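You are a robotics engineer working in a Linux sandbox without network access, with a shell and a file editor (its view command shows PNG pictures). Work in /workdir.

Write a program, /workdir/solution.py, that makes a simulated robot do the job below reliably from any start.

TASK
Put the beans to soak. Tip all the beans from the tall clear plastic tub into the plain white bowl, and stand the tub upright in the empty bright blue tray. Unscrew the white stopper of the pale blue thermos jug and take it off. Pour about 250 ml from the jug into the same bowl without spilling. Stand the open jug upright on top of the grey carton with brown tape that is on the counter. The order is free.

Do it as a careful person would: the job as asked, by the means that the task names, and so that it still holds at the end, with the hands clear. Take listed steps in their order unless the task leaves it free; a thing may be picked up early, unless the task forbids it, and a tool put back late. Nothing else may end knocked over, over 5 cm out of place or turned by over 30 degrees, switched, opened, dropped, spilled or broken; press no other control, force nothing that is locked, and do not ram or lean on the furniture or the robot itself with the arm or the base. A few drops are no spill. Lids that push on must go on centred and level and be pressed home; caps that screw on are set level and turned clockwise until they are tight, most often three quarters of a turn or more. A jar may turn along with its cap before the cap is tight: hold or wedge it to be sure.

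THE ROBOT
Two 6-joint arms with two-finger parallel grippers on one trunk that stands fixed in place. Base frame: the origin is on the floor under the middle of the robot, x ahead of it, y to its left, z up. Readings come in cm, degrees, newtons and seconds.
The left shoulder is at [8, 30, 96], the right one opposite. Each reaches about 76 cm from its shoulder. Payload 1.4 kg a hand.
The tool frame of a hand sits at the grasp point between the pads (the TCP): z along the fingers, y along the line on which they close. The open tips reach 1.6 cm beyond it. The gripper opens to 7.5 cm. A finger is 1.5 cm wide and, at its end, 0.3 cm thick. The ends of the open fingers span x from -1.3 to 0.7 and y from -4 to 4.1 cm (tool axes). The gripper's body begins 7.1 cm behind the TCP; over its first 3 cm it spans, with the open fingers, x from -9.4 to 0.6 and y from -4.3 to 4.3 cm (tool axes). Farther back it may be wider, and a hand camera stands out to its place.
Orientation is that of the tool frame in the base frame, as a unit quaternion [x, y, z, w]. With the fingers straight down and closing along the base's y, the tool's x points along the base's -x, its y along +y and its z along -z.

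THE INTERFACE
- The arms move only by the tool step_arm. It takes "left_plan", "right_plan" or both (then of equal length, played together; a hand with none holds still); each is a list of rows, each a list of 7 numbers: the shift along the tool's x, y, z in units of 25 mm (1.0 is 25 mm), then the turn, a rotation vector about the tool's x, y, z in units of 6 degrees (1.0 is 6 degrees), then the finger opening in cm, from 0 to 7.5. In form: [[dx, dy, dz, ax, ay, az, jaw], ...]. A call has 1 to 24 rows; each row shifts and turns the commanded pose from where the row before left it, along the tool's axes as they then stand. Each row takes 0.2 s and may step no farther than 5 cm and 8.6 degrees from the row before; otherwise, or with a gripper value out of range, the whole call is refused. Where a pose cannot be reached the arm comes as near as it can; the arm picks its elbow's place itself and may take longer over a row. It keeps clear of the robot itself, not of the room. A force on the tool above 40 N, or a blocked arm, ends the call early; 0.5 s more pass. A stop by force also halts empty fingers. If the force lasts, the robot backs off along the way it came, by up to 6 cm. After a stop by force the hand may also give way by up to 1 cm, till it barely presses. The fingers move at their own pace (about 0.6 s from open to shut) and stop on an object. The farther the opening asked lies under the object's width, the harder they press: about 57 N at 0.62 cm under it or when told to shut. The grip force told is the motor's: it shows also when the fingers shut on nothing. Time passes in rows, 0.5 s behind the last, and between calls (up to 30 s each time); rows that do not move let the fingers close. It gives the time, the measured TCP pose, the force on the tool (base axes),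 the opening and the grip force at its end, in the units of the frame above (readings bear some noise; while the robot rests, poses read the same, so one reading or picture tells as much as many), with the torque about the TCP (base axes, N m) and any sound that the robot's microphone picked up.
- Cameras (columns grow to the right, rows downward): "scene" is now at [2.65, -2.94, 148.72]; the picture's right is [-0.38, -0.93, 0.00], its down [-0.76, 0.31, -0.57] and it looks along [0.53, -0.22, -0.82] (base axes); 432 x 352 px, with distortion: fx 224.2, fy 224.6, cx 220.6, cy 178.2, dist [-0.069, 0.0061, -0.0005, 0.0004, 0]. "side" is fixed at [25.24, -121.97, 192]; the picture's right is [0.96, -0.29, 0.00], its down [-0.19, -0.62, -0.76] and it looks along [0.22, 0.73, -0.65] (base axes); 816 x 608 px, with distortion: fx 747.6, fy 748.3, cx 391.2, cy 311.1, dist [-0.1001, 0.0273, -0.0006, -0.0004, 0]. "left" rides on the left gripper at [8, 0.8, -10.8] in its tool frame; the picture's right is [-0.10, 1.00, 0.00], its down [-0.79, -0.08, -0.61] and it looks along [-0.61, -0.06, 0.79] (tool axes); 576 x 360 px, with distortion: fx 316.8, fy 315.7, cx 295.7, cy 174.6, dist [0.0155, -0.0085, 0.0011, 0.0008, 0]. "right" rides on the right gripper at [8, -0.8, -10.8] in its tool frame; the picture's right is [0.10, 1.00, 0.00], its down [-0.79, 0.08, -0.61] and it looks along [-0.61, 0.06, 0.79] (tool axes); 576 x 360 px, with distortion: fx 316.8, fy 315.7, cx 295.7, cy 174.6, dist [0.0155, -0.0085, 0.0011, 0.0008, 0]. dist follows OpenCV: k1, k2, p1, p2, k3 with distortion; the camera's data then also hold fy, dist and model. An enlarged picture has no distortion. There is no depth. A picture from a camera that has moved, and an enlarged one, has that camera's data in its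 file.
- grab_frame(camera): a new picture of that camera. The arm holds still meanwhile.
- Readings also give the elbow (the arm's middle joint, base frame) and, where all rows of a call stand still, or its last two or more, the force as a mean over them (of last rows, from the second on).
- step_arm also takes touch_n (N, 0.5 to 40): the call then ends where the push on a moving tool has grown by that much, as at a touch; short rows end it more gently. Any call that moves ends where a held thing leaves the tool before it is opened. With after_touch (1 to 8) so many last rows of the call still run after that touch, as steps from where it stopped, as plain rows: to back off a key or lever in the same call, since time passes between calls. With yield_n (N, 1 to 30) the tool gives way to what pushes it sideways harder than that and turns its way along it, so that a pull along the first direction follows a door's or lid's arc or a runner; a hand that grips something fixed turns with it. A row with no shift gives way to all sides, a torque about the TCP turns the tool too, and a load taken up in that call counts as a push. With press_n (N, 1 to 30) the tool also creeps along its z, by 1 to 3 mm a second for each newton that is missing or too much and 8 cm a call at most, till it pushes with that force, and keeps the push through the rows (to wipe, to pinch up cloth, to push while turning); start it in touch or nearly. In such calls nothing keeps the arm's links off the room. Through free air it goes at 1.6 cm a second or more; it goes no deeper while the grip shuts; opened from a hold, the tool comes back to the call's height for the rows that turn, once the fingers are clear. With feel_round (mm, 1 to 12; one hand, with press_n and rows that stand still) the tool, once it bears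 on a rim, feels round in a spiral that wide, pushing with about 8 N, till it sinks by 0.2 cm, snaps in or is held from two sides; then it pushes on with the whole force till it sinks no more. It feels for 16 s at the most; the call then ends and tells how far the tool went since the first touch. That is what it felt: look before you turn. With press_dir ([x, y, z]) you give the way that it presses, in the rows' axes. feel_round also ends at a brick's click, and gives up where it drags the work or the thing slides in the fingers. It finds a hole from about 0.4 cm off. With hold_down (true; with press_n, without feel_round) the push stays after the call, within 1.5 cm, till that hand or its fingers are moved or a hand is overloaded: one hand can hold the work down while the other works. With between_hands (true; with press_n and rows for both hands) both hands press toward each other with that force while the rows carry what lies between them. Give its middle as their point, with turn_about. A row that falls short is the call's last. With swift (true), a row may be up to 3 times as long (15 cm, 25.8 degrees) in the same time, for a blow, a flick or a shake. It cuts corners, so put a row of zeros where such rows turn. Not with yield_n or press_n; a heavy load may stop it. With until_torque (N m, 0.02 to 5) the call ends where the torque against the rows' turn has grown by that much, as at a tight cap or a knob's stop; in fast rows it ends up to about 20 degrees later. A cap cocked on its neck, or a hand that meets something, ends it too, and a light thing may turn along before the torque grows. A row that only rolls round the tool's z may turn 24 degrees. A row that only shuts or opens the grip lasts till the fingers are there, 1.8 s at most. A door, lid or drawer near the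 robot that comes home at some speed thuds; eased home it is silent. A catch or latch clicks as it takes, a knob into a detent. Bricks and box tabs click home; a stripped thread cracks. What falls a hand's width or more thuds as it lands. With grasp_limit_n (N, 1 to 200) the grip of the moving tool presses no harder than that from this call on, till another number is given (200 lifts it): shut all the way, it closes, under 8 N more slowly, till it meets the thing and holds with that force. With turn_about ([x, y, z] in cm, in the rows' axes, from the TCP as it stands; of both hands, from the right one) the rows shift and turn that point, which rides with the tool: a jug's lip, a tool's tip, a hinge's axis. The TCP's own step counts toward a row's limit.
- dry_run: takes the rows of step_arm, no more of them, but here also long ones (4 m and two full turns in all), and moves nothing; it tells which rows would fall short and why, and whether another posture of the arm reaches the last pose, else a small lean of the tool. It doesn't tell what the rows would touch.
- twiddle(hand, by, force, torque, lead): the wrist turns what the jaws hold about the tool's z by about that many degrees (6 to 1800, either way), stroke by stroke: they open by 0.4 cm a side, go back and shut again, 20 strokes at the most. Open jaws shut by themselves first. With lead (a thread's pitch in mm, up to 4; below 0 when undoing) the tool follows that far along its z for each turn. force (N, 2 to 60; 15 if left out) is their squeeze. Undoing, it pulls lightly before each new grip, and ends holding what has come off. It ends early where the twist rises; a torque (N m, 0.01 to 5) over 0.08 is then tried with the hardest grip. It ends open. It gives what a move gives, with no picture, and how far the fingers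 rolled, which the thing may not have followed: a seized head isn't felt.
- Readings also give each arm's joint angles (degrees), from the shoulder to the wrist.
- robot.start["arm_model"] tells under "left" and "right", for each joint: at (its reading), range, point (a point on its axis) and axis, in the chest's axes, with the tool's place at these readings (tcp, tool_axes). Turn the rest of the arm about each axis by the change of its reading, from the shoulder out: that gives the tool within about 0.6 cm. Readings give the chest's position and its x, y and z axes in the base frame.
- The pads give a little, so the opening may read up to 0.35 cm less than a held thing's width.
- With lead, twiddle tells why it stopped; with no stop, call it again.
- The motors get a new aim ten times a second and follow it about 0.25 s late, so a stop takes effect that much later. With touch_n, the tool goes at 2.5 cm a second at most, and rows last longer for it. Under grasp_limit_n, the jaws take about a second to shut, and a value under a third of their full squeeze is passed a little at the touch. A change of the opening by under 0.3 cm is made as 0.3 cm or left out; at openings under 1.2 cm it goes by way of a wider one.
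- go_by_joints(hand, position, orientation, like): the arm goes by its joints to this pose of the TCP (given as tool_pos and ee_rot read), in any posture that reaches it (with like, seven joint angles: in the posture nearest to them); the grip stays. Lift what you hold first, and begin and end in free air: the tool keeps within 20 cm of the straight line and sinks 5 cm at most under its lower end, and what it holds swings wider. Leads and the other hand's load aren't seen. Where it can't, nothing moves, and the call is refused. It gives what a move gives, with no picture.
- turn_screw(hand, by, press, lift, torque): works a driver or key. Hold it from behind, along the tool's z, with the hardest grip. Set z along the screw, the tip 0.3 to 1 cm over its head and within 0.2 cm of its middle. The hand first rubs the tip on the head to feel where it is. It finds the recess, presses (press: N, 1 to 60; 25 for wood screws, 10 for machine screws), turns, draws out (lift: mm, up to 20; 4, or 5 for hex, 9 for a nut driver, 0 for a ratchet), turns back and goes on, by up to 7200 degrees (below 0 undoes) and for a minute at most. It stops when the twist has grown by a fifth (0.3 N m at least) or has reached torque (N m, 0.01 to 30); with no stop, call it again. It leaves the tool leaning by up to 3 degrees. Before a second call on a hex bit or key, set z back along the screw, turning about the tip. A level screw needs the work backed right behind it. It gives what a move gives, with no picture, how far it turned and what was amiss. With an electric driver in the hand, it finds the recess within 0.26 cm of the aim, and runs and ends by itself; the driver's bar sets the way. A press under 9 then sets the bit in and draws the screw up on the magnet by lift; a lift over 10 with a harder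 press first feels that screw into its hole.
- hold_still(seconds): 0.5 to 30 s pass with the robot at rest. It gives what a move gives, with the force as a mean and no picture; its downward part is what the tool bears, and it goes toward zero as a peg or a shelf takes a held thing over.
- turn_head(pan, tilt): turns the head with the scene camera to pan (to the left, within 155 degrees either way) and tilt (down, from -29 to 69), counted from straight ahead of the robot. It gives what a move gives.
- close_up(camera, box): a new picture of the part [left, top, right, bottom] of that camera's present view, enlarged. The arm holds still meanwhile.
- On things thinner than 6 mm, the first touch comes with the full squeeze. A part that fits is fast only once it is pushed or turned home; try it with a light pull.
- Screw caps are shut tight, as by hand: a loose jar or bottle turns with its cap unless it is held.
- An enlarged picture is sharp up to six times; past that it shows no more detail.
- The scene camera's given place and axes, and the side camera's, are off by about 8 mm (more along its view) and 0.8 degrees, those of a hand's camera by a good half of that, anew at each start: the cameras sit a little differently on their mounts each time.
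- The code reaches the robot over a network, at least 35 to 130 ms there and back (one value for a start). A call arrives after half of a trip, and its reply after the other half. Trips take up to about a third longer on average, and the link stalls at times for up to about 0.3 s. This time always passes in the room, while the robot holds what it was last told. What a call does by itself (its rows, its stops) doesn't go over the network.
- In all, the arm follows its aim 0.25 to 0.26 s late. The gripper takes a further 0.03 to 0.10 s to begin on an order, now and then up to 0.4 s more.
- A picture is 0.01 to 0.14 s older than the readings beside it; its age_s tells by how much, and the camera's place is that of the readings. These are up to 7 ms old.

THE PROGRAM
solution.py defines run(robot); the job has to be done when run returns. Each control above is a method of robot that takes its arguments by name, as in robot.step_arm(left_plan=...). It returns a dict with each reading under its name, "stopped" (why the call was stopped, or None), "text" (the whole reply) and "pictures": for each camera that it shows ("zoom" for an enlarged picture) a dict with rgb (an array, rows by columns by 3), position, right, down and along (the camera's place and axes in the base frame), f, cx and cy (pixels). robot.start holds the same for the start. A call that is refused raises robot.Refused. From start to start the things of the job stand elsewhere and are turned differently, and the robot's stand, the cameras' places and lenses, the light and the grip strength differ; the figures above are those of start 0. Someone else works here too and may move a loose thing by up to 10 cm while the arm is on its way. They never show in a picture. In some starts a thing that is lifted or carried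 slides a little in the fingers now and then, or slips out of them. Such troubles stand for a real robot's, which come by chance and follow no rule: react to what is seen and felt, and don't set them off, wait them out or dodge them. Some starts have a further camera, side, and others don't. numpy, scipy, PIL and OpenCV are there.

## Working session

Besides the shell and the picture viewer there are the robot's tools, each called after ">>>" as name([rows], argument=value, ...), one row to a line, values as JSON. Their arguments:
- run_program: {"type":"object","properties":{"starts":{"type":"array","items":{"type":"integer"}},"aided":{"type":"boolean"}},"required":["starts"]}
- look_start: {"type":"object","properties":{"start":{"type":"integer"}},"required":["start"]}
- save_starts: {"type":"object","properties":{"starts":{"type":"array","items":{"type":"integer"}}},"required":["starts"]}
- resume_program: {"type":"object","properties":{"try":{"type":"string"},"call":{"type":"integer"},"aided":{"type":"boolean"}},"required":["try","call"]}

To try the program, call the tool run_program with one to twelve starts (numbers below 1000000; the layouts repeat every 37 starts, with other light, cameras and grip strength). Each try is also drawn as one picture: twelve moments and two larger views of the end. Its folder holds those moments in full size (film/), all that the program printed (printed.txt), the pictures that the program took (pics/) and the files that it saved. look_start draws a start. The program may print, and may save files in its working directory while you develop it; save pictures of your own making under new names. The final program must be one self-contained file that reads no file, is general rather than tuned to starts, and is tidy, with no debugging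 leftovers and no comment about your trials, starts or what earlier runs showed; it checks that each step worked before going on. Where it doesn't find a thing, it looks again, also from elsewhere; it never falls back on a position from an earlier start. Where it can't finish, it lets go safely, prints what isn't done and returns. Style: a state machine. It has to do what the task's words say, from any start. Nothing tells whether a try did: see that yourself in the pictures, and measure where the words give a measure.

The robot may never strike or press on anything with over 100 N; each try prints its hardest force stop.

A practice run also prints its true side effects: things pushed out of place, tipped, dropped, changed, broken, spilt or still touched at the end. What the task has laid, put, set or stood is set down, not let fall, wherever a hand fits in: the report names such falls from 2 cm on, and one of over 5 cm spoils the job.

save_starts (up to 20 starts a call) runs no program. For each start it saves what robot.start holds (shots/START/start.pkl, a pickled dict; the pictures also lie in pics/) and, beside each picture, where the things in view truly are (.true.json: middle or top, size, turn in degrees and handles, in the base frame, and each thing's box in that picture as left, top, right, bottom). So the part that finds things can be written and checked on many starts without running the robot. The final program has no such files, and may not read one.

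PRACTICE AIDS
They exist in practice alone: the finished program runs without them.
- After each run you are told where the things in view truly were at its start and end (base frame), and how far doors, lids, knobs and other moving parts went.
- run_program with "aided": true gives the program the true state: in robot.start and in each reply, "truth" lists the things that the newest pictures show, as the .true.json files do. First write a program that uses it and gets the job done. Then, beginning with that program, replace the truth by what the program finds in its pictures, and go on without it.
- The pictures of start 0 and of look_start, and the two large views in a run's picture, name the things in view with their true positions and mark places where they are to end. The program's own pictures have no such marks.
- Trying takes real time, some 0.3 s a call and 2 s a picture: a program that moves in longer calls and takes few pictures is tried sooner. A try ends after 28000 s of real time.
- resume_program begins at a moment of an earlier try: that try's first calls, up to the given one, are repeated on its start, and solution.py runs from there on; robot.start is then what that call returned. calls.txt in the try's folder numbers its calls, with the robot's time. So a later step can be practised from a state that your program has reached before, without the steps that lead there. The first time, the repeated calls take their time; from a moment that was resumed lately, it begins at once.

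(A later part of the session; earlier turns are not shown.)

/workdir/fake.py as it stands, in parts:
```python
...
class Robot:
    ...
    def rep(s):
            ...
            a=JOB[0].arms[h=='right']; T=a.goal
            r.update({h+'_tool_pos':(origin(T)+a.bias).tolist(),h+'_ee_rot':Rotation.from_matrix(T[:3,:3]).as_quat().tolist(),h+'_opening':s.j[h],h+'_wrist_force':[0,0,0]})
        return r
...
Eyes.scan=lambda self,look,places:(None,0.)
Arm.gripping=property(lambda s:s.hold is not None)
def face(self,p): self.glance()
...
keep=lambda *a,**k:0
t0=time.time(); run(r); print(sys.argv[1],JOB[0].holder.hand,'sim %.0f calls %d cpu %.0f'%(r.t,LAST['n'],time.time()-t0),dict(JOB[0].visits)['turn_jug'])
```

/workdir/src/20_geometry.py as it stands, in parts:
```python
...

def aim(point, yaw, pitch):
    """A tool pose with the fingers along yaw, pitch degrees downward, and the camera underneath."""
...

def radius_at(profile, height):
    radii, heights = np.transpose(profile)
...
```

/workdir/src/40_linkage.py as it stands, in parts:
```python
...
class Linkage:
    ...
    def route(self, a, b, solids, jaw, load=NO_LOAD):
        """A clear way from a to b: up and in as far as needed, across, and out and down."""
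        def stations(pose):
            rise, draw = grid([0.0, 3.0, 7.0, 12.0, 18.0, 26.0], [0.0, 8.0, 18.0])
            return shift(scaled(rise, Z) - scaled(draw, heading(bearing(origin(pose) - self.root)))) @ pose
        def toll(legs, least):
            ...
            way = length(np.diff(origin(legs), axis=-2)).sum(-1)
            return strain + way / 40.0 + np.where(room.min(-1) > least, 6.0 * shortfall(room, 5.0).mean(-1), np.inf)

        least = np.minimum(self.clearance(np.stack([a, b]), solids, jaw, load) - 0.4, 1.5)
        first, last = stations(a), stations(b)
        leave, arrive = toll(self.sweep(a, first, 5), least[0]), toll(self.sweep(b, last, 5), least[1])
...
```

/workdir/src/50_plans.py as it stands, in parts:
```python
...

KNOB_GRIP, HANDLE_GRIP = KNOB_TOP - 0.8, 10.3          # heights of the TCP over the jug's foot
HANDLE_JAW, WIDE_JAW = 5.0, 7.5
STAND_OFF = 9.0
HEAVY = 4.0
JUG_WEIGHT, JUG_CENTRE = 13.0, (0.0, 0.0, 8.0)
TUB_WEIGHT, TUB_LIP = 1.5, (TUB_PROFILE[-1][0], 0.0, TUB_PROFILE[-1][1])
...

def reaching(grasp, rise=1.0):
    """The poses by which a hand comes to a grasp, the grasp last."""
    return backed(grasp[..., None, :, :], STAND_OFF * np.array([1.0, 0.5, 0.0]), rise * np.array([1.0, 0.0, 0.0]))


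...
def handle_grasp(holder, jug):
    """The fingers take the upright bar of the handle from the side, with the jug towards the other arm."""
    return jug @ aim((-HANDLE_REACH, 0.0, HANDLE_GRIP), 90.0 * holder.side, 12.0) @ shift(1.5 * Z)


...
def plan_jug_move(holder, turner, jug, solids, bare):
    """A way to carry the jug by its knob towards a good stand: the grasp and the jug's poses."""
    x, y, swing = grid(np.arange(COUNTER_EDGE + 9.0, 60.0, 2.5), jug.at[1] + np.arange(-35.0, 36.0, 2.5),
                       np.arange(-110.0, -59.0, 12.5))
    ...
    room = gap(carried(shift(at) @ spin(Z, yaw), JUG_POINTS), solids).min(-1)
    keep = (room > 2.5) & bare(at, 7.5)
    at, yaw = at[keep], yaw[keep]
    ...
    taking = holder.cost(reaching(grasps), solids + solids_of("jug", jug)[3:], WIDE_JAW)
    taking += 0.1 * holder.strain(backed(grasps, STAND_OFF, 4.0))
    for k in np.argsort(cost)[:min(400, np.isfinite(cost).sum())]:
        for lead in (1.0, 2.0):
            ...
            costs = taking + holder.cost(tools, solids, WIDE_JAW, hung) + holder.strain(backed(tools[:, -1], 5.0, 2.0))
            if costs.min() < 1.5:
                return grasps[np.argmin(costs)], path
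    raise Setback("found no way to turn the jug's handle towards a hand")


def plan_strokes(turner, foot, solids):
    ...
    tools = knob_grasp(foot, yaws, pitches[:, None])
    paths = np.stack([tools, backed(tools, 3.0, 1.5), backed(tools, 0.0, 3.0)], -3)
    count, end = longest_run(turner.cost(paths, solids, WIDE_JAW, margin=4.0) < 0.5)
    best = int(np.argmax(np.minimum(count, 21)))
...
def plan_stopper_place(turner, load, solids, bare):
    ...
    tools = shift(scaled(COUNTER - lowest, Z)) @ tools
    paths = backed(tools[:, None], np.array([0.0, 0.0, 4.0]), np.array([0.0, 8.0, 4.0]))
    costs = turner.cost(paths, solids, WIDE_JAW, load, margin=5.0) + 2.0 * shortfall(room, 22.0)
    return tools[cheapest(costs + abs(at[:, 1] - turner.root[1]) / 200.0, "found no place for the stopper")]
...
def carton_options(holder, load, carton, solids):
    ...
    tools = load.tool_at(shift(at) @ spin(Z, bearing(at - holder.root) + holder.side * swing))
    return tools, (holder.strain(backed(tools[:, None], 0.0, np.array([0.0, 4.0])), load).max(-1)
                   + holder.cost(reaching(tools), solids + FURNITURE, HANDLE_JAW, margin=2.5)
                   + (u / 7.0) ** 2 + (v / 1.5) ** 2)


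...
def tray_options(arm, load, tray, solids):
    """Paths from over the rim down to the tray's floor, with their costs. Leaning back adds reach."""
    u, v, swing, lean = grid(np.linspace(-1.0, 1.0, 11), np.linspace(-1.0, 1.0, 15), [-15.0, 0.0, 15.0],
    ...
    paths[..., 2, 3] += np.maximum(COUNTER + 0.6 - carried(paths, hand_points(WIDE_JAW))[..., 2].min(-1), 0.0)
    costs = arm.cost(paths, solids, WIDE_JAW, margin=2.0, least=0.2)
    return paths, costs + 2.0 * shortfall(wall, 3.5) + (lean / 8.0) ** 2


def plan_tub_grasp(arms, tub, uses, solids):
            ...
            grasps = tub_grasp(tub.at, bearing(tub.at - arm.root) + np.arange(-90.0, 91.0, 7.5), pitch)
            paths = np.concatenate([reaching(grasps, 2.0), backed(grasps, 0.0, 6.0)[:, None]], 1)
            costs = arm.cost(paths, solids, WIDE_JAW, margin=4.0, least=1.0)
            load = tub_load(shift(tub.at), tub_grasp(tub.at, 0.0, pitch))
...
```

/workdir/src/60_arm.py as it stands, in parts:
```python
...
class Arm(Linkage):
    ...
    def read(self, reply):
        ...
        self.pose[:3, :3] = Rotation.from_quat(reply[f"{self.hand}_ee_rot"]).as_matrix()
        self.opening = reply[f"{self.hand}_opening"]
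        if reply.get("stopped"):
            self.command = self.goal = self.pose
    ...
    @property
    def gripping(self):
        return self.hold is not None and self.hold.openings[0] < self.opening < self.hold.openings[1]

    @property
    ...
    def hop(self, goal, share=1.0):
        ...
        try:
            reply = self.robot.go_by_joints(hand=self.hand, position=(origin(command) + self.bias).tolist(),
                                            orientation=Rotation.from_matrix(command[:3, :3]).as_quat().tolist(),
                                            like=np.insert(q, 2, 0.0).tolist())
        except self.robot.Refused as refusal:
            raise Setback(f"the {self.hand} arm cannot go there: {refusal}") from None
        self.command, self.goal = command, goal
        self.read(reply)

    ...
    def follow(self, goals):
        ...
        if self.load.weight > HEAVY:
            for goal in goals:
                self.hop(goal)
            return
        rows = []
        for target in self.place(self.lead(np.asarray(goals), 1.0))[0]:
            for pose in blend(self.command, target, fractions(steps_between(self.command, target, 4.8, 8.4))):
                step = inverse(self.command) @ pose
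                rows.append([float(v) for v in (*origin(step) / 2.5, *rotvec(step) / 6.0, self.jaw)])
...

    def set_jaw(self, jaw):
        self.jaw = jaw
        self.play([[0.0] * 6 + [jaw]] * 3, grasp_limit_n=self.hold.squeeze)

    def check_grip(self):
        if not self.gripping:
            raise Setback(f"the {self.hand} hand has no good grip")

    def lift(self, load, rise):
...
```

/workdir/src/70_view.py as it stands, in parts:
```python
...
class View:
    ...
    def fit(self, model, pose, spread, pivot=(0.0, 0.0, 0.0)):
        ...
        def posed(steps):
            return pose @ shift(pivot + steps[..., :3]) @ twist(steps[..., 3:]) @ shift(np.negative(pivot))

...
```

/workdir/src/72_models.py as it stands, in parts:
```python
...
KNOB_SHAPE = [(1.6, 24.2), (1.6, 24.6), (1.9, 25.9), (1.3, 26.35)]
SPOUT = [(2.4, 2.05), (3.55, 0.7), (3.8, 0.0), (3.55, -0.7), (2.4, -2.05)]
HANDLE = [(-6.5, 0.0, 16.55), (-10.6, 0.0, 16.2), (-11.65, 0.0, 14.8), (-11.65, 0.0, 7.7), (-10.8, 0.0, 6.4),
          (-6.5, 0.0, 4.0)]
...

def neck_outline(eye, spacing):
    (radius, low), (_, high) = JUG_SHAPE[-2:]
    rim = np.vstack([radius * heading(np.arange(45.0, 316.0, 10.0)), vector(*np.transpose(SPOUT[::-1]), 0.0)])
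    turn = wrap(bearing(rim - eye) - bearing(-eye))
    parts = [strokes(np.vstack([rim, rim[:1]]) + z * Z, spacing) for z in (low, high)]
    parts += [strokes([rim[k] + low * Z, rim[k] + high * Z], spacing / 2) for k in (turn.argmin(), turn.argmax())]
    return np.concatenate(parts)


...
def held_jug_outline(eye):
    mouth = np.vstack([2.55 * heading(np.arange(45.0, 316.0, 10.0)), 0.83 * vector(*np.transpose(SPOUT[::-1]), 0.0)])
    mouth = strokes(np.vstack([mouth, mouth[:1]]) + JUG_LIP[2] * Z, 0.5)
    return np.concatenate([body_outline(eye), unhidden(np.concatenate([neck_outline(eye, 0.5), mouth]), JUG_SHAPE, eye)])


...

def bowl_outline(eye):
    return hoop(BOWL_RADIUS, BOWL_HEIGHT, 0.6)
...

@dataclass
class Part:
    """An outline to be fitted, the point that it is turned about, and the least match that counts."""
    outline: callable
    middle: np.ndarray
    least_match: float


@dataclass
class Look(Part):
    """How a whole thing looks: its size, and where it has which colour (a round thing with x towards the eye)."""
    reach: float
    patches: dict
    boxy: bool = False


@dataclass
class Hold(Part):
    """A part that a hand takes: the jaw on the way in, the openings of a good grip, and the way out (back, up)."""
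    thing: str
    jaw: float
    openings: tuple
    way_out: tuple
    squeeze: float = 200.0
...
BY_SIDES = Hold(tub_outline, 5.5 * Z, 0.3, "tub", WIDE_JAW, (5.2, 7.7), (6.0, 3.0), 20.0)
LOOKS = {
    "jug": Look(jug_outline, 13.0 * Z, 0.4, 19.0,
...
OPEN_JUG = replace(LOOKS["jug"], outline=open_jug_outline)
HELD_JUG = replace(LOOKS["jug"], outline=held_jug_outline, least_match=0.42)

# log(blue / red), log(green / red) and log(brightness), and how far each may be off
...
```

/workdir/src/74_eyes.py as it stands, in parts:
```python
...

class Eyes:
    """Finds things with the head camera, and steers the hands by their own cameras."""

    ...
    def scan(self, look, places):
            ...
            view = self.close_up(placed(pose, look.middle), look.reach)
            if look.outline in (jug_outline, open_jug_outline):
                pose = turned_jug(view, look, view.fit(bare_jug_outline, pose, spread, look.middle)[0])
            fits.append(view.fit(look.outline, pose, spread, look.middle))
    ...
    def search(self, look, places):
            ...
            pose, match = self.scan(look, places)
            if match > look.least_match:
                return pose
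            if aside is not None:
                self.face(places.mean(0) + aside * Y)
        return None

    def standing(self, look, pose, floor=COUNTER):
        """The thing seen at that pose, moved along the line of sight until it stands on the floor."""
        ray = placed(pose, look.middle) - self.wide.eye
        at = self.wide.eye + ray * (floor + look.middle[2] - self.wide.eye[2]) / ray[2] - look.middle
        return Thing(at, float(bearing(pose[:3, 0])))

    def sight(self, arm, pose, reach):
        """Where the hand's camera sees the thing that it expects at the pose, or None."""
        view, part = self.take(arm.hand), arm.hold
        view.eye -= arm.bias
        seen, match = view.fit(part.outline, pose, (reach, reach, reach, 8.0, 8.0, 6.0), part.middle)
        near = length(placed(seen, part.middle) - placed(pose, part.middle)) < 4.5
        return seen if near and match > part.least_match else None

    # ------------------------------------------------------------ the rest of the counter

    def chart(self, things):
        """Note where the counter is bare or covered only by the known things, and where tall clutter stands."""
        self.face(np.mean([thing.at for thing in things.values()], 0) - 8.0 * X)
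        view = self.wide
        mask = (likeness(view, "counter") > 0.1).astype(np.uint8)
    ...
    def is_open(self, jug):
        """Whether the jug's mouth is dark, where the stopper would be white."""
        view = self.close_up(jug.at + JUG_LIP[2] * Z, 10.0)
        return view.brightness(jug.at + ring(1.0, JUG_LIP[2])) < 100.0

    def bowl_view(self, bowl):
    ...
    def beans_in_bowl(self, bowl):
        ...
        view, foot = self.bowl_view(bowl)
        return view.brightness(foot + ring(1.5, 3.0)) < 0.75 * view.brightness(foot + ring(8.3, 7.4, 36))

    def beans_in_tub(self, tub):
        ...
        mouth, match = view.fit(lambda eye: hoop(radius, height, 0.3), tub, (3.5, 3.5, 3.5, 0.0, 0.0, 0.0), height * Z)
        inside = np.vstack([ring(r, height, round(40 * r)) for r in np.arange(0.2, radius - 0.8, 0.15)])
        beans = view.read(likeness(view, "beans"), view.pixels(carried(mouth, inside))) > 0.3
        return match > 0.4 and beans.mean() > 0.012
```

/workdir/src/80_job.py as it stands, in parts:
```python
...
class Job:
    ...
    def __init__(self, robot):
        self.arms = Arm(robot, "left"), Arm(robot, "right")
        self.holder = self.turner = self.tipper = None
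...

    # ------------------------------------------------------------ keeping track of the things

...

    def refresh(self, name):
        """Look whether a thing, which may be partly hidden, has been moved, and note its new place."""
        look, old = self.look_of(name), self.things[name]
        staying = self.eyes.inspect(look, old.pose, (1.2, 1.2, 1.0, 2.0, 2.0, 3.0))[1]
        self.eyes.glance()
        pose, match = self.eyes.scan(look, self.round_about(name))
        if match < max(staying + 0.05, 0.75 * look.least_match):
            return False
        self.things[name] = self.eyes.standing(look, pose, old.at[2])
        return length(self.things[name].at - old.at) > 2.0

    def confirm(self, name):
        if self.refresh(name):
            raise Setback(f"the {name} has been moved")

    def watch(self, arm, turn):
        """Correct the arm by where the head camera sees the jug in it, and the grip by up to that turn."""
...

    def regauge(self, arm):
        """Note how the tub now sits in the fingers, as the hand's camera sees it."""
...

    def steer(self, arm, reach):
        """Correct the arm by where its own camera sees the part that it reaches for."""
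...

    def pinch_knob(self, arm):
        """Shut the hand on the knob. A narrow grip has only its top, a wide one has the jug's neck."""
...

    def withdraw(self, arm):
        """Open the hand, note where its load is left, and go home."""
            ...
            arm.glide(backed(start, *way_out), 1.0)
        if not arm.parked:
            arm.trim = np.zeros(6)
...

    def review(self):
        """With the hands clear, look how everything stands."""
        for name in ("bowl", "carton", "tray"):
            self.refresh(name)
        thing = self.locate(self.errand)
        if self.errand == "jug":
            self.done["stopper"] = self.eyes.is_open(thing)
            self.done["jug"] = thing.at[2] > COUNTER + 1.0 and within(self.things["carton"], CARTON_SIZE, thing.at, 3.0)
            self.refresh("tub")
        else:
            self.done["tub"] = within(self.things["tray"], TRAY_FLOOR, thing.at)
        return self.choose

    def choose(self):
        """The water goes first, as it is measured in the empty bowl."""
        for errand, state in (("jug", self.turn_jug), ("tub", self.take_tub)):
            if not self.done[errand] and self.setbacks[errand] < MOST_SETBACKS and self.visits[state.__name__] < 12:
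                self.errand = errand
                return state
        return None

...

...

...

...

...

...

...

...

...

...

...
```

```bash
cd /workdir; python - <<'E'
import re
def sub(path, old, new, count=1):
    s=open(path).read(); assert old in s, (path, old[:60]); open(path,'w').write(s.replace(old,new,count))
G='src/20_geometry.py'
sub(G,'''def aim(point, yaw, pitch):''','''def about(point, turn):
    """The turn made about the point."""
    return shift(point) @ turn @ shift(np.negative(point))


def aim(point, yaw, pitch):''')

K='src/40_linkage.py'
sub(K,'''            return strain + way / 40.0 + np.where(room.min(-1) > least, 6.0 * shortfall(room, 5.0).mean(-1), np.inf)
''','''            narrow = 6.0 * shortfall(room, 5.0).mean(-1) + 4.0 * shortfall(room.min(-1), 4.0)
            return strain + way / 40.0 + np.where(room.min(-1) > least, narrow, np.inf)
''')

P='src/50_plans.py'
sub(P,'''KNOB_GRIP, HANDLE_GRIP = KNOB_TOP - 0.8, 10.3          # heights of the TCP over the jug's foot
HANDLE_JAW, WIDE_JAW = 5.0, 7.5
STAND_OFF = 9.0
''','''KNOB_GRIP = KNOB_TOP - 0.8
BAR, HANDLE_PITCH = (-HANDLE_REACH, 0.0, 9.6), 12.0     # where and how the fingers take the jug's handle
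HANDLE_JAW, WIDE_JAW = 5.0, 7.5
STAND_OFF = (9.0, 2.5)                                  # back and up from a grasp
''')
sub(P,'''def reaching(grasp, rise=1.0):
    """The poses by which a hand comes to a grasp, the grasp last."""
    return backed(grasp[..., None, :, :], STAND_OFF * np.array([1.0, 0.5, 0.0]), rise * np.array([1.0, 0.0, 0.0]))
''','''def stations(grasp, *steps):
    """The grasp and the poses that are drawn back and up from it by each of the steps."""
    return backed(grasp[..., None, :, :], *np.transpose([(0.0, 0.0), *steps]))


def reaching(grasp):
    return stations(grasp, (4.5, 0.0), STAND_OFF)
''')
sub(P,'''    return jug @ aim((-HANDLE_REACH, 0.0, HANDLE_GRIP), 90.0 * holder.side, 12.0) @ shift(1.5 * Z)
''','''    return jug @ aim(BAR, 90.0 * holder.side, HANDLE_PITCH) @ shift(1.3 * Z)
''')
sub(P,'''    x, y, swing = grid(np.arange(COUNTER_EDGE + 9.0, 60.0, 2.5), jug.at[1] + np.arange(-35.0, 36.0, 2.5),''',
'''    x, y, swing = grid(np.arange(COUNTER_EDGE + 8.0, 60.0, 2.0), jug.at[1] + np.arange(-36.0, 37.0, 2.0),''')
sub(P,'bare(at, 7.5)','bare(at, 5.5)')
sub(P,'''    taking += 0.1 * holder.strain(backed(grasps, STAND_OFF, 4.0))
    for k in np.argsort(cost)[:min(400, np.isfinite(cost).sum())]:''','''    ways, totals = [], []
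    for k in np.argsort(cost)[:min(500, np.isfinite(cost).sum())]:''')
sub(P,'''            if costs.min() < 1.5:
                return grasps[np.argmin(costs)], path
    raise Setback("found no way to turn the jug's handle towards a hand")
''','''            ways.append((grasps[np.argmin(costs)], path))
            totals.append(cost[k] + costs.min())
            if costs.min() < 1.5:
                return ways[-1]
    return ways[cheapest(totals, "found no way to turn the jug's handle towards a hand")]
''')
sub(P,'''    paths = np.stack([tools, backed(tools, 3.0, 1.5), backed(tools, 0.0, 3.0)], -3)
''','''    paths = stations(tools, (3.0, 1.5), (0.0, 3.0))
''')
sub(P,'''    paths = backed(tools[:, None], np.array([0.0, 0.0, 4.0]), np.array([0.0, 8.0, 4.0]))
''','''    paths = stations(tools, (0.0, 8.0), (4.0, 4.0))
''')
sub(P,'''    return tools, (holder.strain(backed(tools[:, None], 0.0, np.array([0.0, 4.0])), load).max(-1)
                   + holder.cost(reaching(tools), solids + FURNITURE, HANDLE_JAW, margin=2.5)
                   + (u / 7.0) ** 2 + (v / 1.5) ** 2)
''','''    return tools, (holder.strain(stations(tools, (0.0, 4.0)), load).max(-1)
                   + holder.cost(stations(tools, *BY_HANDLE.way_out), solids + FURNITURE, HANDLE_JAW, margin=2.5)
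                   + (u / 7.0) ** 2 + (v / 1.5) ** 2)


def plan_righting(holder, load, near, solids, bare):
    """Poses of a level hand, and of the jug in it, that set the jug on its foot's lowest edge and swing it upright."""
    hand = aim(np.zeros(3), 0.0, HANDLE_PITCH + 3.0)
    hung = hand @ load.pose
    edge = placed(hung, JUG_PROFILE[0][0] * heading(bearing(-hung[2, :3])))
    swings = about(edge, spin(heading(bearing(hung[:3, 2]) + 90.0), -tilt_of(hung) * np.linspace(0.0, 1.0, 7)))
    x, y, swing = grid(np.arange(COUNTER_EDGE + 8.0, 68.0, 3.0), near[1] + np.arange(-36.0, 37.0, 3.0),
                       np.arange(-90.0, 91.0, 15.0))
    at = vector(x, y, COUNTER)
    keep = (gap(at + Z, solids) > 9.0) & bare(at, 5.5)
    at, yaw = at[keep], bearing(at[keep] - holder.root) + swing[keep]
    stands = (shift(at) @ spin(Z, yaw) @ shift(-origin(swings[-1] @ hung)))[:, None]
    jugs, tools = stands @ swings @ hung, stands @ shift(origin(swings)) @ hand
    paths = np.concatenate([tools, stations(tools[:, -1], *BY_HANDLE.way_out)], 1)
    costs = holder.strain(stations(tools[:, 0], (0.0, 5.0)), load).max(-1) + length(at - near) / 40.0
    costs += holder.cost(paths, solids, HANDLE_JAW, margin=4.0)
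    costs += np.minimum(holder.cost(reaching(handle_grasp(holder, jugs[:, -1])), solids, HANDLE_JAW), 20.0)
    room = gap(carried(jugs[:, ::3], JUG_POINTS), solids).min((-2, -1))
    best = cheapest(costs + np.where(room > 1.0, 6.0 * shortfall(room, 6.0), np.inf), "found no place for the jug")
    return tools[best], jugs[best]
''')
sub(P,'''    costs = arm.cost(paths, solids, WIDE_JAW, margin=2.0, least=0.2)
    return paths, costs + 2.0 * shortfall(wall, 3.5) + (lean / 8.0) ** 2
''','''    whole = np.concatenate([paths[:, :-1], stations(paths[:, -1], *BY_SIDES.way_out)], 1)
    costs = arm.cost(whole, solids_of("tray", tray), WIDE_JAW, margin=2.0, least=0.2)
    fit = np.isfinite(costs)
    costs[fit] += 8.0 * shortfall(arm.clearance(whole[fit], solids, WIDE_JAW).min(-1), 5.5)
    return paths, costs + 2.0 * shortfall(wall, 3.5) + (lean / 8.0) ** 2
''')
sub(P,'''    """Paths from over the rim down to the tray's floor, with their costs. Leaning back adds reach."""''',
'''    """Paths from over the rim down to the tray's floor, with costs that count the way out. Leaning back adds reach."""''')
sub(P,'''            paths = np.concatenate([reaching(grasps, 2.0), backed(grasps, 0.0, 6.0)[:, None]], 1)
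''','''            paths = stations(grasps, (4.5, 0.0), STAND_OFF, (0.0, 6.0))
''')
s=open(K).read()
s=s.replace("        def stations(pose):\n","        def detours(pose):\n").replace("first, last = stations(a), stations(b)","first, last = detours(a), detours(b)")
open(K,'w').write(s)

A='src/60_arm.py'
sub(A,'''        self.opening = reply[f"{self.hand}_opening"]
''','''        self.opening, self.squeeze = reply[f"{self.hand}_opening"], reply[f"{self.hand}_finger_force"]
''')
sub(A,'''    def gripping(self):
        return self.hold is not None and self.hold.openings[0] < self.opening < self.hold.openings[1]
''','''    def laden(self):
        """Whether the load is still between the fingers."""
        return bool(self.load.name) and self.opening > self.hold.openings[0]

    @property
    def askew(self):
        """Whether the jug has swung too far in the grip on its handle to be of use."""
        return self.laden and self.hold is BY_HANDLE and tilt_of(handle_grasp(self, np.eye(4)) @ self.load.pose) > 27.0
''')
sub(A,'''        try:
            reply = self.robot.go_by_joints(hand=self.hand, position=(origin(command) + self.bias).tolist(),
                                            orientation=Rotation.from_matrix(command[:3, :3]).as_quat().tolist(),
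                                            like=np.insert(q, 2, 0.0).tolist())
        except self.robot.Refused as refusal:
            raise Setback(f"the {self.hand} arm cannot go there: {refusal}") from None
''','''        reply = self.robot.go_by_joints(hand=self.hand, position=(origin(command) + self.bias).tolist(),
                                        orientation=Rotation.from_matrix(command[:3, :3]).as_quat().tolist(),
                                        like=np.insert(q, 2, 0.0).tolist())
''')
sub(A,'''            for goal in goals:
                self.hop(goal)
            return
''','''            for goal in goals:
                opening = self.opening
                self.hop(goal)
                if abs(self.opening - opening) > 0.5:
                    raise Setback(f"the {self.load.name} slips in the fingers")
            return
''')
sub(A,'''    def set_jaw(self, jaw):
        self.jaw = jaw
        self.play([[0.0] * 6 + [jaw]] * 3, grasp_limit_n=self.hold.squeeze)

    def check_grip(self):
        if not self.gripping:
            raise Setback(f"the {self.hand} hand has no good grip")
''','''    def set_jaw(self, jaw, squeeze=None):
        self.jaw = jaw
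        self.play([[0.0] * 6 + [jaw]] * 3, grasp_limit_n=squeeze or self.hold.squeeze)

    def release(self):
        """Open the fingers. An order to widen them very little may be left out; a hard squeeze makes it longer."""
        for _ in range(4):
            self.set_jaw(self.hold.jaw)
            if self.squeeze < 5.0:
                return
            self.set_jaw(0.0, FULL_SQUEEZE)
        raise Setback(f"the {self.hand} hand does not let go")

    def check_grip(self):
        if self.askew or not self.hold.openings[0] < self.opening < self.hold.openings[1]:
            raise Setback(f"the {self.hand} hand has no good grip")
''')

M='src/72_models.py'
sub(M,'''SPOUT = [(2.4, 2.05), (3.55, 0.7), (3.8, 0.0), (3.55, -0.7), (2.4, -2.05)]
''','''OUTER_RIM, INNER_RIM = (3.15, 0.72), (2.62, 0.62)       # the radius, and how far the spout is drawn out
''')
sub(M,'''def neck_outline(eye, spacing):
    (radius, low), (_, high) = JUG_SHAPE[-2:]
    rim = np.vstack([radius * heading(np.arange(45.0, 316.0, 10.0)), vector(*np.transpose(SPOUT[::-1]), 0.0)])
    turn = wrap(bearing(rim - eye) - bearing(-eye))
    parts = [strokes(np.vstack([rim, rim[:1]]) + z * Z, spacing) for z in (low, high)]
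    parts += [strokes([rim[k] + low * Z, rim[k] + high * Z], spacing / 2) for k in (turn.argmin(), turn.argmax())]
    return np.concatenate(parts)
''','''def jug_rim(radius, spout):
    ways = np.arange(-180.0, 181.0, 7.5)
    return scaled(radius + spout * np.cos(np.radians(np.clip(2.0 * ways, -90.0, 90.0))) ** 2, heading(ways))


def neck_outline(eye, spacing):
    (_, low), (_, high) = JUG_SHAPE[-2:]
    rim = jug_rim(*OUTER_RIM)
    turn = wrap(bearing(rim - eye) - bearing(-eye))
    parts = [strokes(rim + z * Z, spacing) for z in (low, high)]
    parts += [strokes([rim[k] + low * Z, rim[k] + high * Z], spacing / 2) for k in (turn.argmin(), turn.argmax())]
    return np.concatenate(parts)


def mouth_outline(eye):
    rims = [strokes(jug_rim(*rim) + JUG_LIP[2] * Z, 0.25) for rim in (OUTER_RIM, INNER_RIM)]
    return unhidden(np.concatenate(rims), KNOB_SHAPE, eye)
''')
sub(M,'''    mouth = np.vstack([2.55 * heading(np.arange(45.0, 316.0, 10.0)), 0.83 * vector(*np.transpose(SPOUT[::-1]), 0.0)])
    mouth = strokes(np.vstack([mouth, mouth[:1]]) + JUG_LIP[2] * Z, 0.5)
    return np.concatenate([body_outline(eye), unhidden(np.concatenate([neck_outline(eye, 0.5), mouth]), JUG_SHAPE, eye)])
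''','''    top = np.concatenate([neck_outline(eye, 0.5), strokes(jug_rim(*INNER_RIM) + JUG_LIP[2] * Z, 0.5)])
    return np.concatenate([body_outline(eye), unhidden(top, JUG_SHAPE, eye)])
''')
sub(M,'''def bowl_outline(eye):''','''def tub_top_outline(eye):
    upper = [(radius_at(TUB_PROFILE, 5.0), 5.0), TUB_PROFILE[-1]]
    return np.concatenate([flanks(upper, eye, 0.4), hoop(*TUB_PROFILE[-1], 0.5)])


def bowl_outline(eye):''')
s=open(M).read()
a=s.index('@dataclass\nclass Look'); b=s.index('LOOKS = {')
s=s[:a]+'''@dataclass
class Look(Part):
    """How a whole thing looks: its size, and where it has which colour (a round thing with x towards the eye)."""
    reach: float
    patches: dict = None
    boxy: bool = False


@dataclass
class Hold(Part):
    """A part that a hand takes, and how."""
    thing: str
    jaw: float          # the opening on the way in
    slack: float        # how near the grasp the hand has to come
    openings: tuple     # those of a good grip
    way_out: tuple      # steps back and up
    squeeze: float = FULL_SQUEEZE


BY_KNOB = Hold(top_outline, 24.0 * Z, 0.27, "jug", WIDE_JAW, 0.5, (2.7, 4.2), ((2.5, 0.5), (5.0, 3.0)))
BY_HANDLE = Hold(handle_outline, np.array(BAR) + Z, 0.3, "jug", HANDLE_JAW, 1.0, (1.0, 2.4), ((4.5, 0.0), (9.0, 1.0)))
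BY_SIDES = Hold(tub_outline, 5.5 * Z, 0.3, "tub", WIDE_JAW, 0.45, (5.2, 7.7), ((3.5, 1.0), (5.0, 8.0)), 20.0)
'''+s[b:]
s=s.replace('''HELD_JUG = replace(LOOKS["jug"], outline=held_jug_outline, least_match=0.42)
''','''HELD_JUG = replace(LOOKS["jug"], outline=held_jug_outline, least_match=0.36)
JUG_MOUTH = Look(mouth_outline, JUG_LIP[2] * Z, 0.4, 7.0)
TUB_TOP = Look(tub_top_outline, 8.0 * Z, 0.62, 14.0)
''')
open(M,'w').write(s)
sub(P,'HEAVY = 4.0\n','FULL_SQUEEZE, HEAVY = 200.0, 4.0\n')
sub('src/70_view.py','''            return pose @ shift(pivot + steps[..., :3]) @ twist(steps[..., 3:]) @ shift(np.negative(pivot))''','''            return pose @ shift(steps[..., :3]) @ about(pivot, twist(steps[..., 3:]))''')
E
grep -n "finger_force" runs/020_start4/calls.txt | head -2; sed -n '404,406p' runs/020_start4/calls.txt | cut -c1-300
```

```text
404 406.2 s go_by_joints
405 407.4 s step_arm
406 408.7 s step_arm
```

```bash
cd /workdir; python - <<'E'
def sub(path, old, new, count=1):
    s=open(path).read(); assert old in s, (path, old[:60]); open(path,'w').write(s.replace(old,new,count))
E='src/74_eyes.py'
sub(E,'''class Eyes:
''','''def slipped_jugs(view, arm):
    """Of the poses that the jug can swing to in the grip, those that cover the most pale blue."""
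    gripped = inverse(handle_grasp(arm, np.eye(4)))
    nod, swing, slide = grid(np.arange(-75.0, 76.0, 12.5), np.arange(-90.0, 91.0, 18.0), [-3.0, 0.0, 3.0])
    poses = (arm.pose @ about(placed(gripped, BAR), spin(Y, nod)) @ gripped @ about(BAR, spin(Z, swing))
             @ shift(scaled(slide, Z)))
    blue = cv2.resize(likeness(view, "pale blue"), None, fx=0.25, fy=0.25, interpolation=cv2.INTER_AREA)
    shapes = (view.pixels(carried(poses, skin(JUG_PROFILE, 8.0))) / 4).astype(np.int32)
    masks = (cv2.fillConvexPoly(np.zeros(blue.shape, np.uint8), cv2.convexHull(shape), 1) for shape in shapes)
    scores = np.array([np.sum(np.minimum(blue[mask > 0], 0.4) - 0.15) for mask in masks])
    ends = carried(poses, scaled([0.0, JUG_LIP[2]], Z))
    for _ in range(5):
        best = np.argmax(scores)
        yield poses[best]
        scores[length(ends - ends[best]).max(-1) < 5.0] = -np.inf


class Eyes:
''')
sub(E,'''            if look.outline in (jug_outline, open_jug_outline):
''','''            if look.outline in JUG_OUTLINES:
''')
sub(E,'''            if match > look.least_match:
                return pose
            if aside is not None:
                self.face(places.mean(0) + aside * Y)
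        return None
''','''            if match > look.least_match:
                return self.turned_by_spout(pose) if look.outline in JUG_OUTLINES else pose
            if aside is not None:
                self.face(places.mean(0) + aside * Y)
        return None

    def turned_by_spout(self, pose):
        """The jug's pose turned to match its spout, where the handle is behind it."""
        if abs(bearing(self.wide.eye_of(pose))) > 50.0:
            return pose
        mouth, match = self.inspect(JUG_MOUTH, pose, (1.8, 1.8, 1.8, 2.0, 2.0, 22.0))
        return pose @ spin(Z, rotvec(inverse(pose) @ mouth)[2]) if match > JUG_MOUTH.least_match else pose

    def track(self, arm):
        """The pose of the jug that the hand holds by its handle, or None."""
        spread = (3.0, 3.0, 3.0, 10.0, 10.0, 6.0)
        pose, match = self.inspect(HELD_JUG, arm.held, spread)
        if match < 0.55:
            view = self.close_up(origin(arm.pose), 26.0)
            for guess in slipped_jugs(view, arm):
                other, score = view.fit(HELD_JUG.outline, guess, spread, HELD_JUG.middle)
                if score - 0.04 > match:
                    turn = bearing(-placed(inverse(other) @ arm.held, BAR))
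                    pose, match = other @ spin(Z, turn - np.clip(turn, -5.0, 5.0)), score - 0.04
        return pose if match > HELD_JUG.least_match else None
''')
sub(E,'''        view = self.close_up(jug.at + JUG_LIP[2] * Z, 10.0)
        return view.brightness(jug.at + ring(1.0, JUG_LIP[2])) < 100.0
''','''        view = self.close_up(jug.at + JUG_MOUTH.middle, 9.0)
        mouth = view.fit(mouth_outline, jug.pose, (3.0, 3.0, 0.0, 0.0, 0.0, 22.0), JUG_MOUTH.middle)[0]
        return view.brightness(carried(mouth, ring(1.0, JUG_LIP[2]))) < 100.0
''')
sub(E,'''        return view.brightness(foot + ring(1.5, 3.0)) < 0.75 * view.brightness(foot + ring(8.3, 7.4, 36))
''','''        floor = view.brightness(foot + disc(4.0, 3.5)[:, None])
        return np.mean(floor < 0.5 * view.brightness(foot + ring(8.3, 7.4, 36))) > 0.15
''')
sub(E,'''        inside = np.vstack([ring(r, height, round(40 * r)) for r in np.arange(0.2, radius - 0.8, 0.15)])
        beans = view.read(likeness(view, "beans"), view.pixels(carried(mouth, inside))) > 0.3
''','''        beans = view.read(likeness(view, "beans"), view.pixels(carried(mouth, disc(radius - 0.8, height)))) > 0.3
''')
sub('src/20_geometry.py','''def radius_at(''','''def disc(radius, height):
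    return np.vstack([ring(r, height, round(40 * r)) for r in np.arange(0.2, radius, 0.15)])


def radius_at(''')
sub('src/72_models.py','''JUG_MOUTH = ''','''JUG_OUTLINES = (jug_outline, open_jug_outline)
JUG_MOUTH = ''')

J='src/80_job.py'
s=open(J).read()
def between(start,end,new):
    global s
    a=s.index(start); b=s.index(end,a); s=s[:a]+new+s[b:]
between('        self.arms = Arm(robot','    # ------------------------------------------------------------ keeping track','''        self.robot = robot
        self.arms = Arm(robot, "left"), Arm(robot, "right")
        self.holder = self.turner = self.tipper = None
        self.eyes = Eyes(robot)
        self.things = {}
        self.done = dict.fromkeys(STEPS, False)
        self.errand, self.failed = "survey", None
        self.setbacks, self.visits = Counter(), Counter()
        self.unscrewed = 0.0

    def run(self):
        state = self.unfold
        while state:
            self.visits[state] += 1
            try:
                state = state()
            except (Setback, self.robot.Refused) as setback:
                print(f"{state.__name__}: {setback}")
                self.failed = state
                self.setbacks.update((self.errand, state))
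                state = self.recover if self.setbacks[self.errand] <= MOST_SETBACKS + 3 else None
        for step, complaint in STEPS.items():
            if not self.done[step]:
                print("Not done:", complaint)

''')
between('    def refresh(self, name):','    def confirm(','''    def refresh(self, name):
        """Look whether a thing, which may be partly hidden, has been moved; if so, note its new place."""
        look, old = self.look_of(name), self.things[name]
        staying = self.eyes.inspect(look, old.pose, (1.2, 1.2, 1.0, 2.0, 2.0, 3.0))[1]
        if staying > 0.75:
            return False
        self.eyes.glance()
        pose, match = self.eyes.scan(look, self.round_about(name))
        moved = match > max(staying + 0.13, look.least_match)
        if moved:
            self.things[name] = self.eyes.standing(look, pose, old.at[2])
        return moved

''')
between('    def watch(self, arm, turn):','    def regauge(','''    def watch(self, arm):
        """Look at the jug in the hand. A small offset of its handle is the arm's error; the rest has slipped."""
        seen = self.eyes.track(arm)
        if seen is not None:
            offset = placed(seen, BAR) - placed(arm.held, BAR)
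            arm.correct(offset / max(length(offset) / 2.0, 1.0))
            arm.load.pose = inverse(arm.pose) @ seen
        return seen is not None

    def check_jug(self, arm):
        if not self.watch(arm):
            raise Setback("the jug is not to be seen in the hand")
        arm.check_grip()

    def tub_in_tray(self):
        pose, match = self.eyes.inspect(TUB_TOP, self.things["tub"].pose, (4.0, 4.0, 2.0, 3.0, 3.0, 0.0))
        foot = self.eyes.standing(TUB_TOP, pose).at
        return match > TUB_TOP.least_match and within(self.things["tray"], TRAY_FLOOR, foot)

''')
between('    def steer(self','    def pinch_knob(','''    def steer(self, arm, grasp, reach):
        """Correct the arm by what its own camera sees. Gives the grasp, rolled to fit where the fit is tight."""
        pose, middle = self.things[arm.hold.thing].pose, arm.hold.middle
        seen = self.eyes.sight(arm, pose, reach)
        if seen is None:
            raise Setback(f"the {arm.hand} hand does not see the {arm.hold.thing}")
        arm.correct(placed(pose, middle) - placed(seen, middle))
        ahead = heading(yaw_of(grasp))
        roll = dot(rotvec(seen @ inverse(pose)), ahead) if arm.hold is BY_SIDES else 0.0
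        return about(origin(grasp), spin(ahead, np.clip(roll, -6.0, 6.0))) @ grasp

    def close_in(self, arm, grasp, stops):
        """Bring the open hand to the grasp, steering at each stop (how far back next, and how far to search)."""
        for back, reach in stops:
            arm.settle(0.4, 2)
            arm.glide(backed(self.steer(arm, grasp, reach), back), 1.2)
        for attempt in range(4):
            arm.settle()
            goal = self.steer(arm, grasp, 1.5)
            if length(origin(arm.pose) - origin(goal)) < arm.hold.slack * (1.0 + attempt / 3.0):
                return
            arm.hop(goal)
        raise Setback(f"the {arm.hand} hand does not get round the {arm.hold.thing}")

    def reach_for(self, arm, hold, grasp):
        arm.jaw = hold.jaw
        arm.travel(backed(grasp, *STAND_OFF), self.solids(arm))
        if not any(other.hold for other in self.arms):
            self.confirm(hold.thing)
        arm.hold = hold
        self.close_in(arm, grasp, [(5.5, 4.0), (0.0, 2.0)])

''')
between('    def withdraw(self','        if not arm.parked:','''    def right_jug(self, arm):
        """Stand the jug on the counter, however it hangs in the hand."""
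        for rise in (5.0, 3.0):
            self.watch(arm)
            tools, jugs = plan_righting(arm, arm.load, origin(arm.held), self.solids(arm), self.eyes.bare)
            arm.travel(shift(rise * Z) @ tools[0], self.solids(arm))
            arm.weigh()
        arm.land(tools[0])
        for tool in tools[1:]:
            arm.glide(tool, 0.8)
        arm.load.pose = inverse(tools[-1]) @ jugs[-1]

    def withdraw(self, arm):
        """Open the hand, note where its load is left, and go home."""
        if arm.load.name:
            at = origin(arm.held)
            on_carton = within(self.things["carton"], CARTON_SIZE, at)
            floor = COUNTER + (CARTON_SIZE[2] if on_carton else 0.0)
            self.things[arm.load.name] = Thing(vector(at[0], at[1], floor), float(bearing(arm.held[:3, 0])))
            arm.load = NO_LOAD
        if arm.hold:
            arm.relax()
            arm.release()
            way_out, arm.hold = stations(arm.goal, *arm.hold.way_out), None
            for pose in way_out[1:]:
                arm.glide(pose, 1.0)
''')
between('    def review(self):','    # ------------------------------------------------------------ states: the jug','''    def review(self):
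        """With the hands clear, look how everything stands."""
        if self.errand == "jug":
            jug = self.locate("jug")
            self.done["stopper"] = self.eyes.is_open(jug)
            self.done["jug"] = jug.at[2] > COUNTER + 1.0 and within(self.things["carton"], CARTON_SIZE, jug.at, 3.0)
        else:
            self.done["tub"] = self.tub_in_tray()
        if not self.done["tub"]:
            for name in ("bowl", "tray", "tub") + (() if self.done["jug"] else ("carton",)):
                self.refresh(name)
        return self.choose

    def choose(self):
        """The water goes first, as it is measured in the empty bowl."""
        for errand, state in (("jug", self.turn_jug), ("tub", self.take_tub)):
            if not self.done[errand] and self.setbacks[errand] < MOST_SETBACKS and self.visits[state] < 12:
                self.errand = errand
                return state
        return None

    def recover(self):
        """Try the step twice more with what is still well in the hand; else let go and take a fresh look."""
        for arm in self.arms:
            arm.feel()
        carrying = any(arm.laden and not arm.askew for arm in self.arms)
        repeatable = (self.stow_stopper, self.pour_water, self.place_jug, self.tip_beans, self.check_beans,
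                      self.place_tub)
        hopeful = self.setbacks[self.failed] % 3 and self.setbacks[self.errand] < MOST_SETBACKS
        return self.failed if carrying and hopeful and self.failed in repeatable else self.let_go

    def let_go(self):
        """Put down what is still in the hands, and clear them away."""
        for arm in sorted(self.arms, key=lambda arm: arm is self.holder):
            if arm.laden and arm.hold is BY_HANDLE:
                self.right_jug(arm)
            elif arm.laden:
                goal = arm.load.tool_at(arm.source)
                arm.travel(shift(2.5 * Z) @ goal, self.solids(arm, "jug"))
                arm.land(goal)
            self.withdraw(arm)
        if self.setbacks[self.errand] > MOST_SETBACKS:
            return None if self.errand == "survey" else self.choose
        return self.survey if self.errand == "survey" else self.review

''')
s=s.replace("if self.stopper_rise(anchor) > 2.4 and arm.gripping:","if self.stopper_rise(anchor) > 2.4 and arm.opening > BY_KNOB.openings[0]:")
between('    def lift_jug(self):','    # ------------------------------------------------------------ states: the tub','''    def lift_jug(self):
        arm = self.holder
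        for name in ("bowl", "carton"):
            self.refresh(name)
        arm.lift(jug_load(self.things.pop("jug").pose, arm.pose, 10.0), 3.0)
        arm.weigh()
        return self.place_jug if self.done["water"] else self.pour_water

    def pour_water(self):
        arm = self.holder
        self.check_jug(arm)
        self.refresh("bowl")
        bowl = self.things["bowl"]
        paths, costs = pour_options(arm, arm.load, bowl, self.solids(arm), self.eyes.wide.eye)
        jugs = paths[cheapest(costs, "the jug does not reach the bowl")] @ arm.load.pose
        arm.travel(arm.load.tool_at(shift(2.0 * Z) @ jugs[0]), self.solids(arm))
        arm.settle(0.5, 2)
        self.check_jug(arm)
        self.confirm("bowl")
        self.meter(arm, bowl, shift(self.eyes.bowl_view(bowl)[1] - bowl.at) @ jugs)
        self.robot.hold_still(seconds=3.0)
        water = self.eyes.water_in(bowl)
        if water < WANTED_ML - 25.0:
            raise Setback(f"only {water:.0f} ml are in the bowl")
        print(f"The bowl holds {water:.0f} ml.")
        self.done["water"] = True
        return self.place_jug

    def meter(self, arm, bowl, jugs):
        """Tilt the jug through its poses, ever more slowly, till what still runs will be enough; then tilt it back."""
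        def tilted(deg):
            k = min(np.searchsorted(JUG_TILTS, deg, "right"), len(jugs) - 1)
            t = (deg - JUG_TILTS[k - 1]) / (JUG_TILTS[k] - JUG_TILTS[k - 1])
            return arm.load.tool_at(blend(jugs[k - 1], jugs[k], np.array([t]))[0])

        tilt, weight = JUG_TILTS[0], arm.load.weight
        before = last = water = self.eyes.water_in(bowl)
        try:
            while water + 1.1 * (water - last) < WANTED_ML and tilt < JUG_TILTS[-1]:
                if water < before + 20.0:
                    tilt += np.interp(tilt, (70.0, 86.0), (7.0, 1.3))
                else:
                    tilt += 1.0 if water < 0.45 * WANTED_ML else 0.4
                arm.follow([tilted(tilt)])
                if 77.0 < tilt < 82.0:
                    self.check_jug(arm)
                last, water = water, self.eyes.water_in(bowl)
                arm.load.weight = weight - (water - before) / 100.0
        finally:
            for deg in np.linspace(tilt, JUG_TILTS[0], 6)[1:] if arm.laden and not arm.askew else ():
                arm.hop(tilted(deg))

    def place_jug(self):
        arm = self.holder
        self.check_jug(arm)
        for rise in (6.0, 3.5):
            tools, costs = carton_options(arm, arm.load, self.things["carton"], self.solids(arm))
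            costs += length(origin(tools) - origin(arm.pose)) / 20.0 if rise < 6.0 else 0.0
            goal = tools[cheapest(costs, "the jug does not reach the carton")] @ arm.load.pose
            arm.travel(arm.load.tool_at(shift(rise * Z) @ goal), self.solids(arm))
            arm.weigh()
            arm.settle(0.5, 2)
            self.check_jug(arm)
            self.confirm("carton")
        arm.land(arm.load.tool_at(goal))
        self.withdraw(arm)
        return self.review

''')
between('    def take_tub(self):','    def tip_beans(','''    def take_tub(self):
        tub, solids = self.locate("tub"), self.solids(None, "tub")
        uses = [lambda arm, load: tipping_options(arm, load, self.things["bowl"], solids),
                lambda arm, load: tray_options(arm, load, self.things["tray"], self.solids(arm, "tub", "tray"))]
        arm, grasp = plan_tub_grasp(self.arms, tub, uses, solids)
        self.tipper = arm
        self.reach_for(arm, BY_SIDES, grasp)
        arm.set_jaw(0.0)
        arm.check_grip()
        arm.relax()
        load = tub_load(shift(self.things.pop("tub").at) @ spin(Z, yaw_of(arm.pose)), arm.pose)
        arm.correct(arm.bias * (0.6, 0.6, 0.0))         # much of it comes from nudging the tub, and holds only here
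        arm.lift(load, 5.0)
        return self.place_tub if self.done["beans"] else self.tip_beans

''')
s=s.replace('self.visits["check_beans"] > 2','self.visits[self.tip_beans] > 3')
s=s.replace('''tray_options(arm, arm.load, self.things["tray"], self.solids(arm))''','''tray_options(arm, arm.load, self.things["tray"], self.solids(arm, "tray"))''')
open(J,'w').write(s)

L='src/96_aided.py'
sub(L,'''_after = Job.after_setback
def after_setback(self, state):
    say('!! SETBACK', state.__name__, traceback.format_exc().strip().split('\\n')[-1].split('Setback:')[-1]); return _after(self, state)
Job.after_setback = after_setback
''','')
sub(L,'''time.time() - T0)); return f(self)
''','''time.time() - T0))
        try: return f(self)
        except Exception as e: say('!! SETBACK', name, repr(e)); raise
''')
sub(L,"'unfold survey review let_go","'unfold survey review recover let_go")
sub(L,"W {self.load.weight:.1f} op {self.opening}","W {self.load.weight:.1f} op {self.opening} F {self.squeeze:.0f}")
sub(L,"tub_outline: 'tub', bowl_outline","mouth_outline: 'jug', tub_top_outline: 'tub', tub_outline: 'tub', bowl_outline")
sub(L,"inspect {name} m{m:.2f}","inspect {model.__name__[:-8]} m{m:.2f}")
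sub(L,"'land', 'unfold')","'land', 'unfold', 'release')")
F='fake.py'
sub(F,"h+'_wrist_force':[0,0,0]}","h+'_wrist_force':[0,0,0],h+'_finger_force':0.}")
sub(F,"Arm.gripping=property(lambda s:s.hold is not None)","Arm.check_grip=lambda s:None; Arm.laden=property(lambda s:bool(s.load.name)); BY_KNOB.openings=(-1,9); Job.tub_in_tray=lambda s:within(s.things['tray'],TRAY_FLOOR,s.things['tub'].at)")
sub(F,"dict(JOB[0].visits)['turn_jug']","JOB[0].visits[JOB[0].turn_jug]")
E
./build.sh 10 20 30 40 50 60 70 72 74 80 95 96; grep -n gripping solution.py; time (seq 0 36 | xargs -P 2 -n1 python fake.py 2>&1 | grep -v "bowl holds" | cut -c1-150)
```

```text
1957 solution.py
1 left sim 324 calls 270 cpu 3 1
0 right sim 440 calls 390 cpu 4 3
2 left sim 311 calls 261 cpu 3 1
3 left sim 404 calls 356 cpu 4 3
4 left sim 313 calls 260 cpu 3 1
5 left sim 317 calls 267 cpu 3 1
6 left sim 378 calls 335 cpu 3 2
7 left sim 371 calls 320 cpu 3 2
8 right sim 367 calls 316 cpu 3 2
9 left sim 380 calls 332 cpu 4 2
10 left sim 374 calls 327 cpu 3 2
11 left sim 321 calls 271 cpu 3 1
12 left sim 369 calls 320 cpu 3 2
13 left sim 383 calls 334 cpu 3 2
14 left sim 426 calls 386 cpu 4 3
15 left sim 424 calls 384 cpu 4 3
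16 left sim 372 calls 324 cpu 3 2
17 left sim 425 calls 379 cpu 3 3
18 left sim 377 calls 329 cpu 4 2
19 left sim 352 calls 305 cpu 4 2
20 left sim 365 calls 318 cpu 4 2
21 left sim 443 calls 402 cpu 3 3
22 left sim 368 calls 326 cpu 3 2
23 left sim 368 calls 325 cpu 3 2
24 left sim 408 calls 365 cpu 3 3
25 left sim 416 calls 373 cpu 4 3
26 left sim 373 calls 327 cpu 3 2
27 left sim 428 calls 388 cpu 4 3
28 left sim 368 calls 321 cpu 3 2
29 left sim 317 calls 267 cpu 3 1
30 left sim 416 calls 373 cpu 3 3
31 left sim 369 calls 325 cpu 3 2
33 left sim 412 calls 371 cpu 3 3
32 right sim 414 calls 366 cpu 4 3
34 right sim 389 calls 339 cpu 3 2
35 left sim 373 calls 325 cpu 5 2
36 left sim 325 calls 274 cpu 3 1
real	1m19.714s
user	2m21.791s
sys	0m4.937s
```

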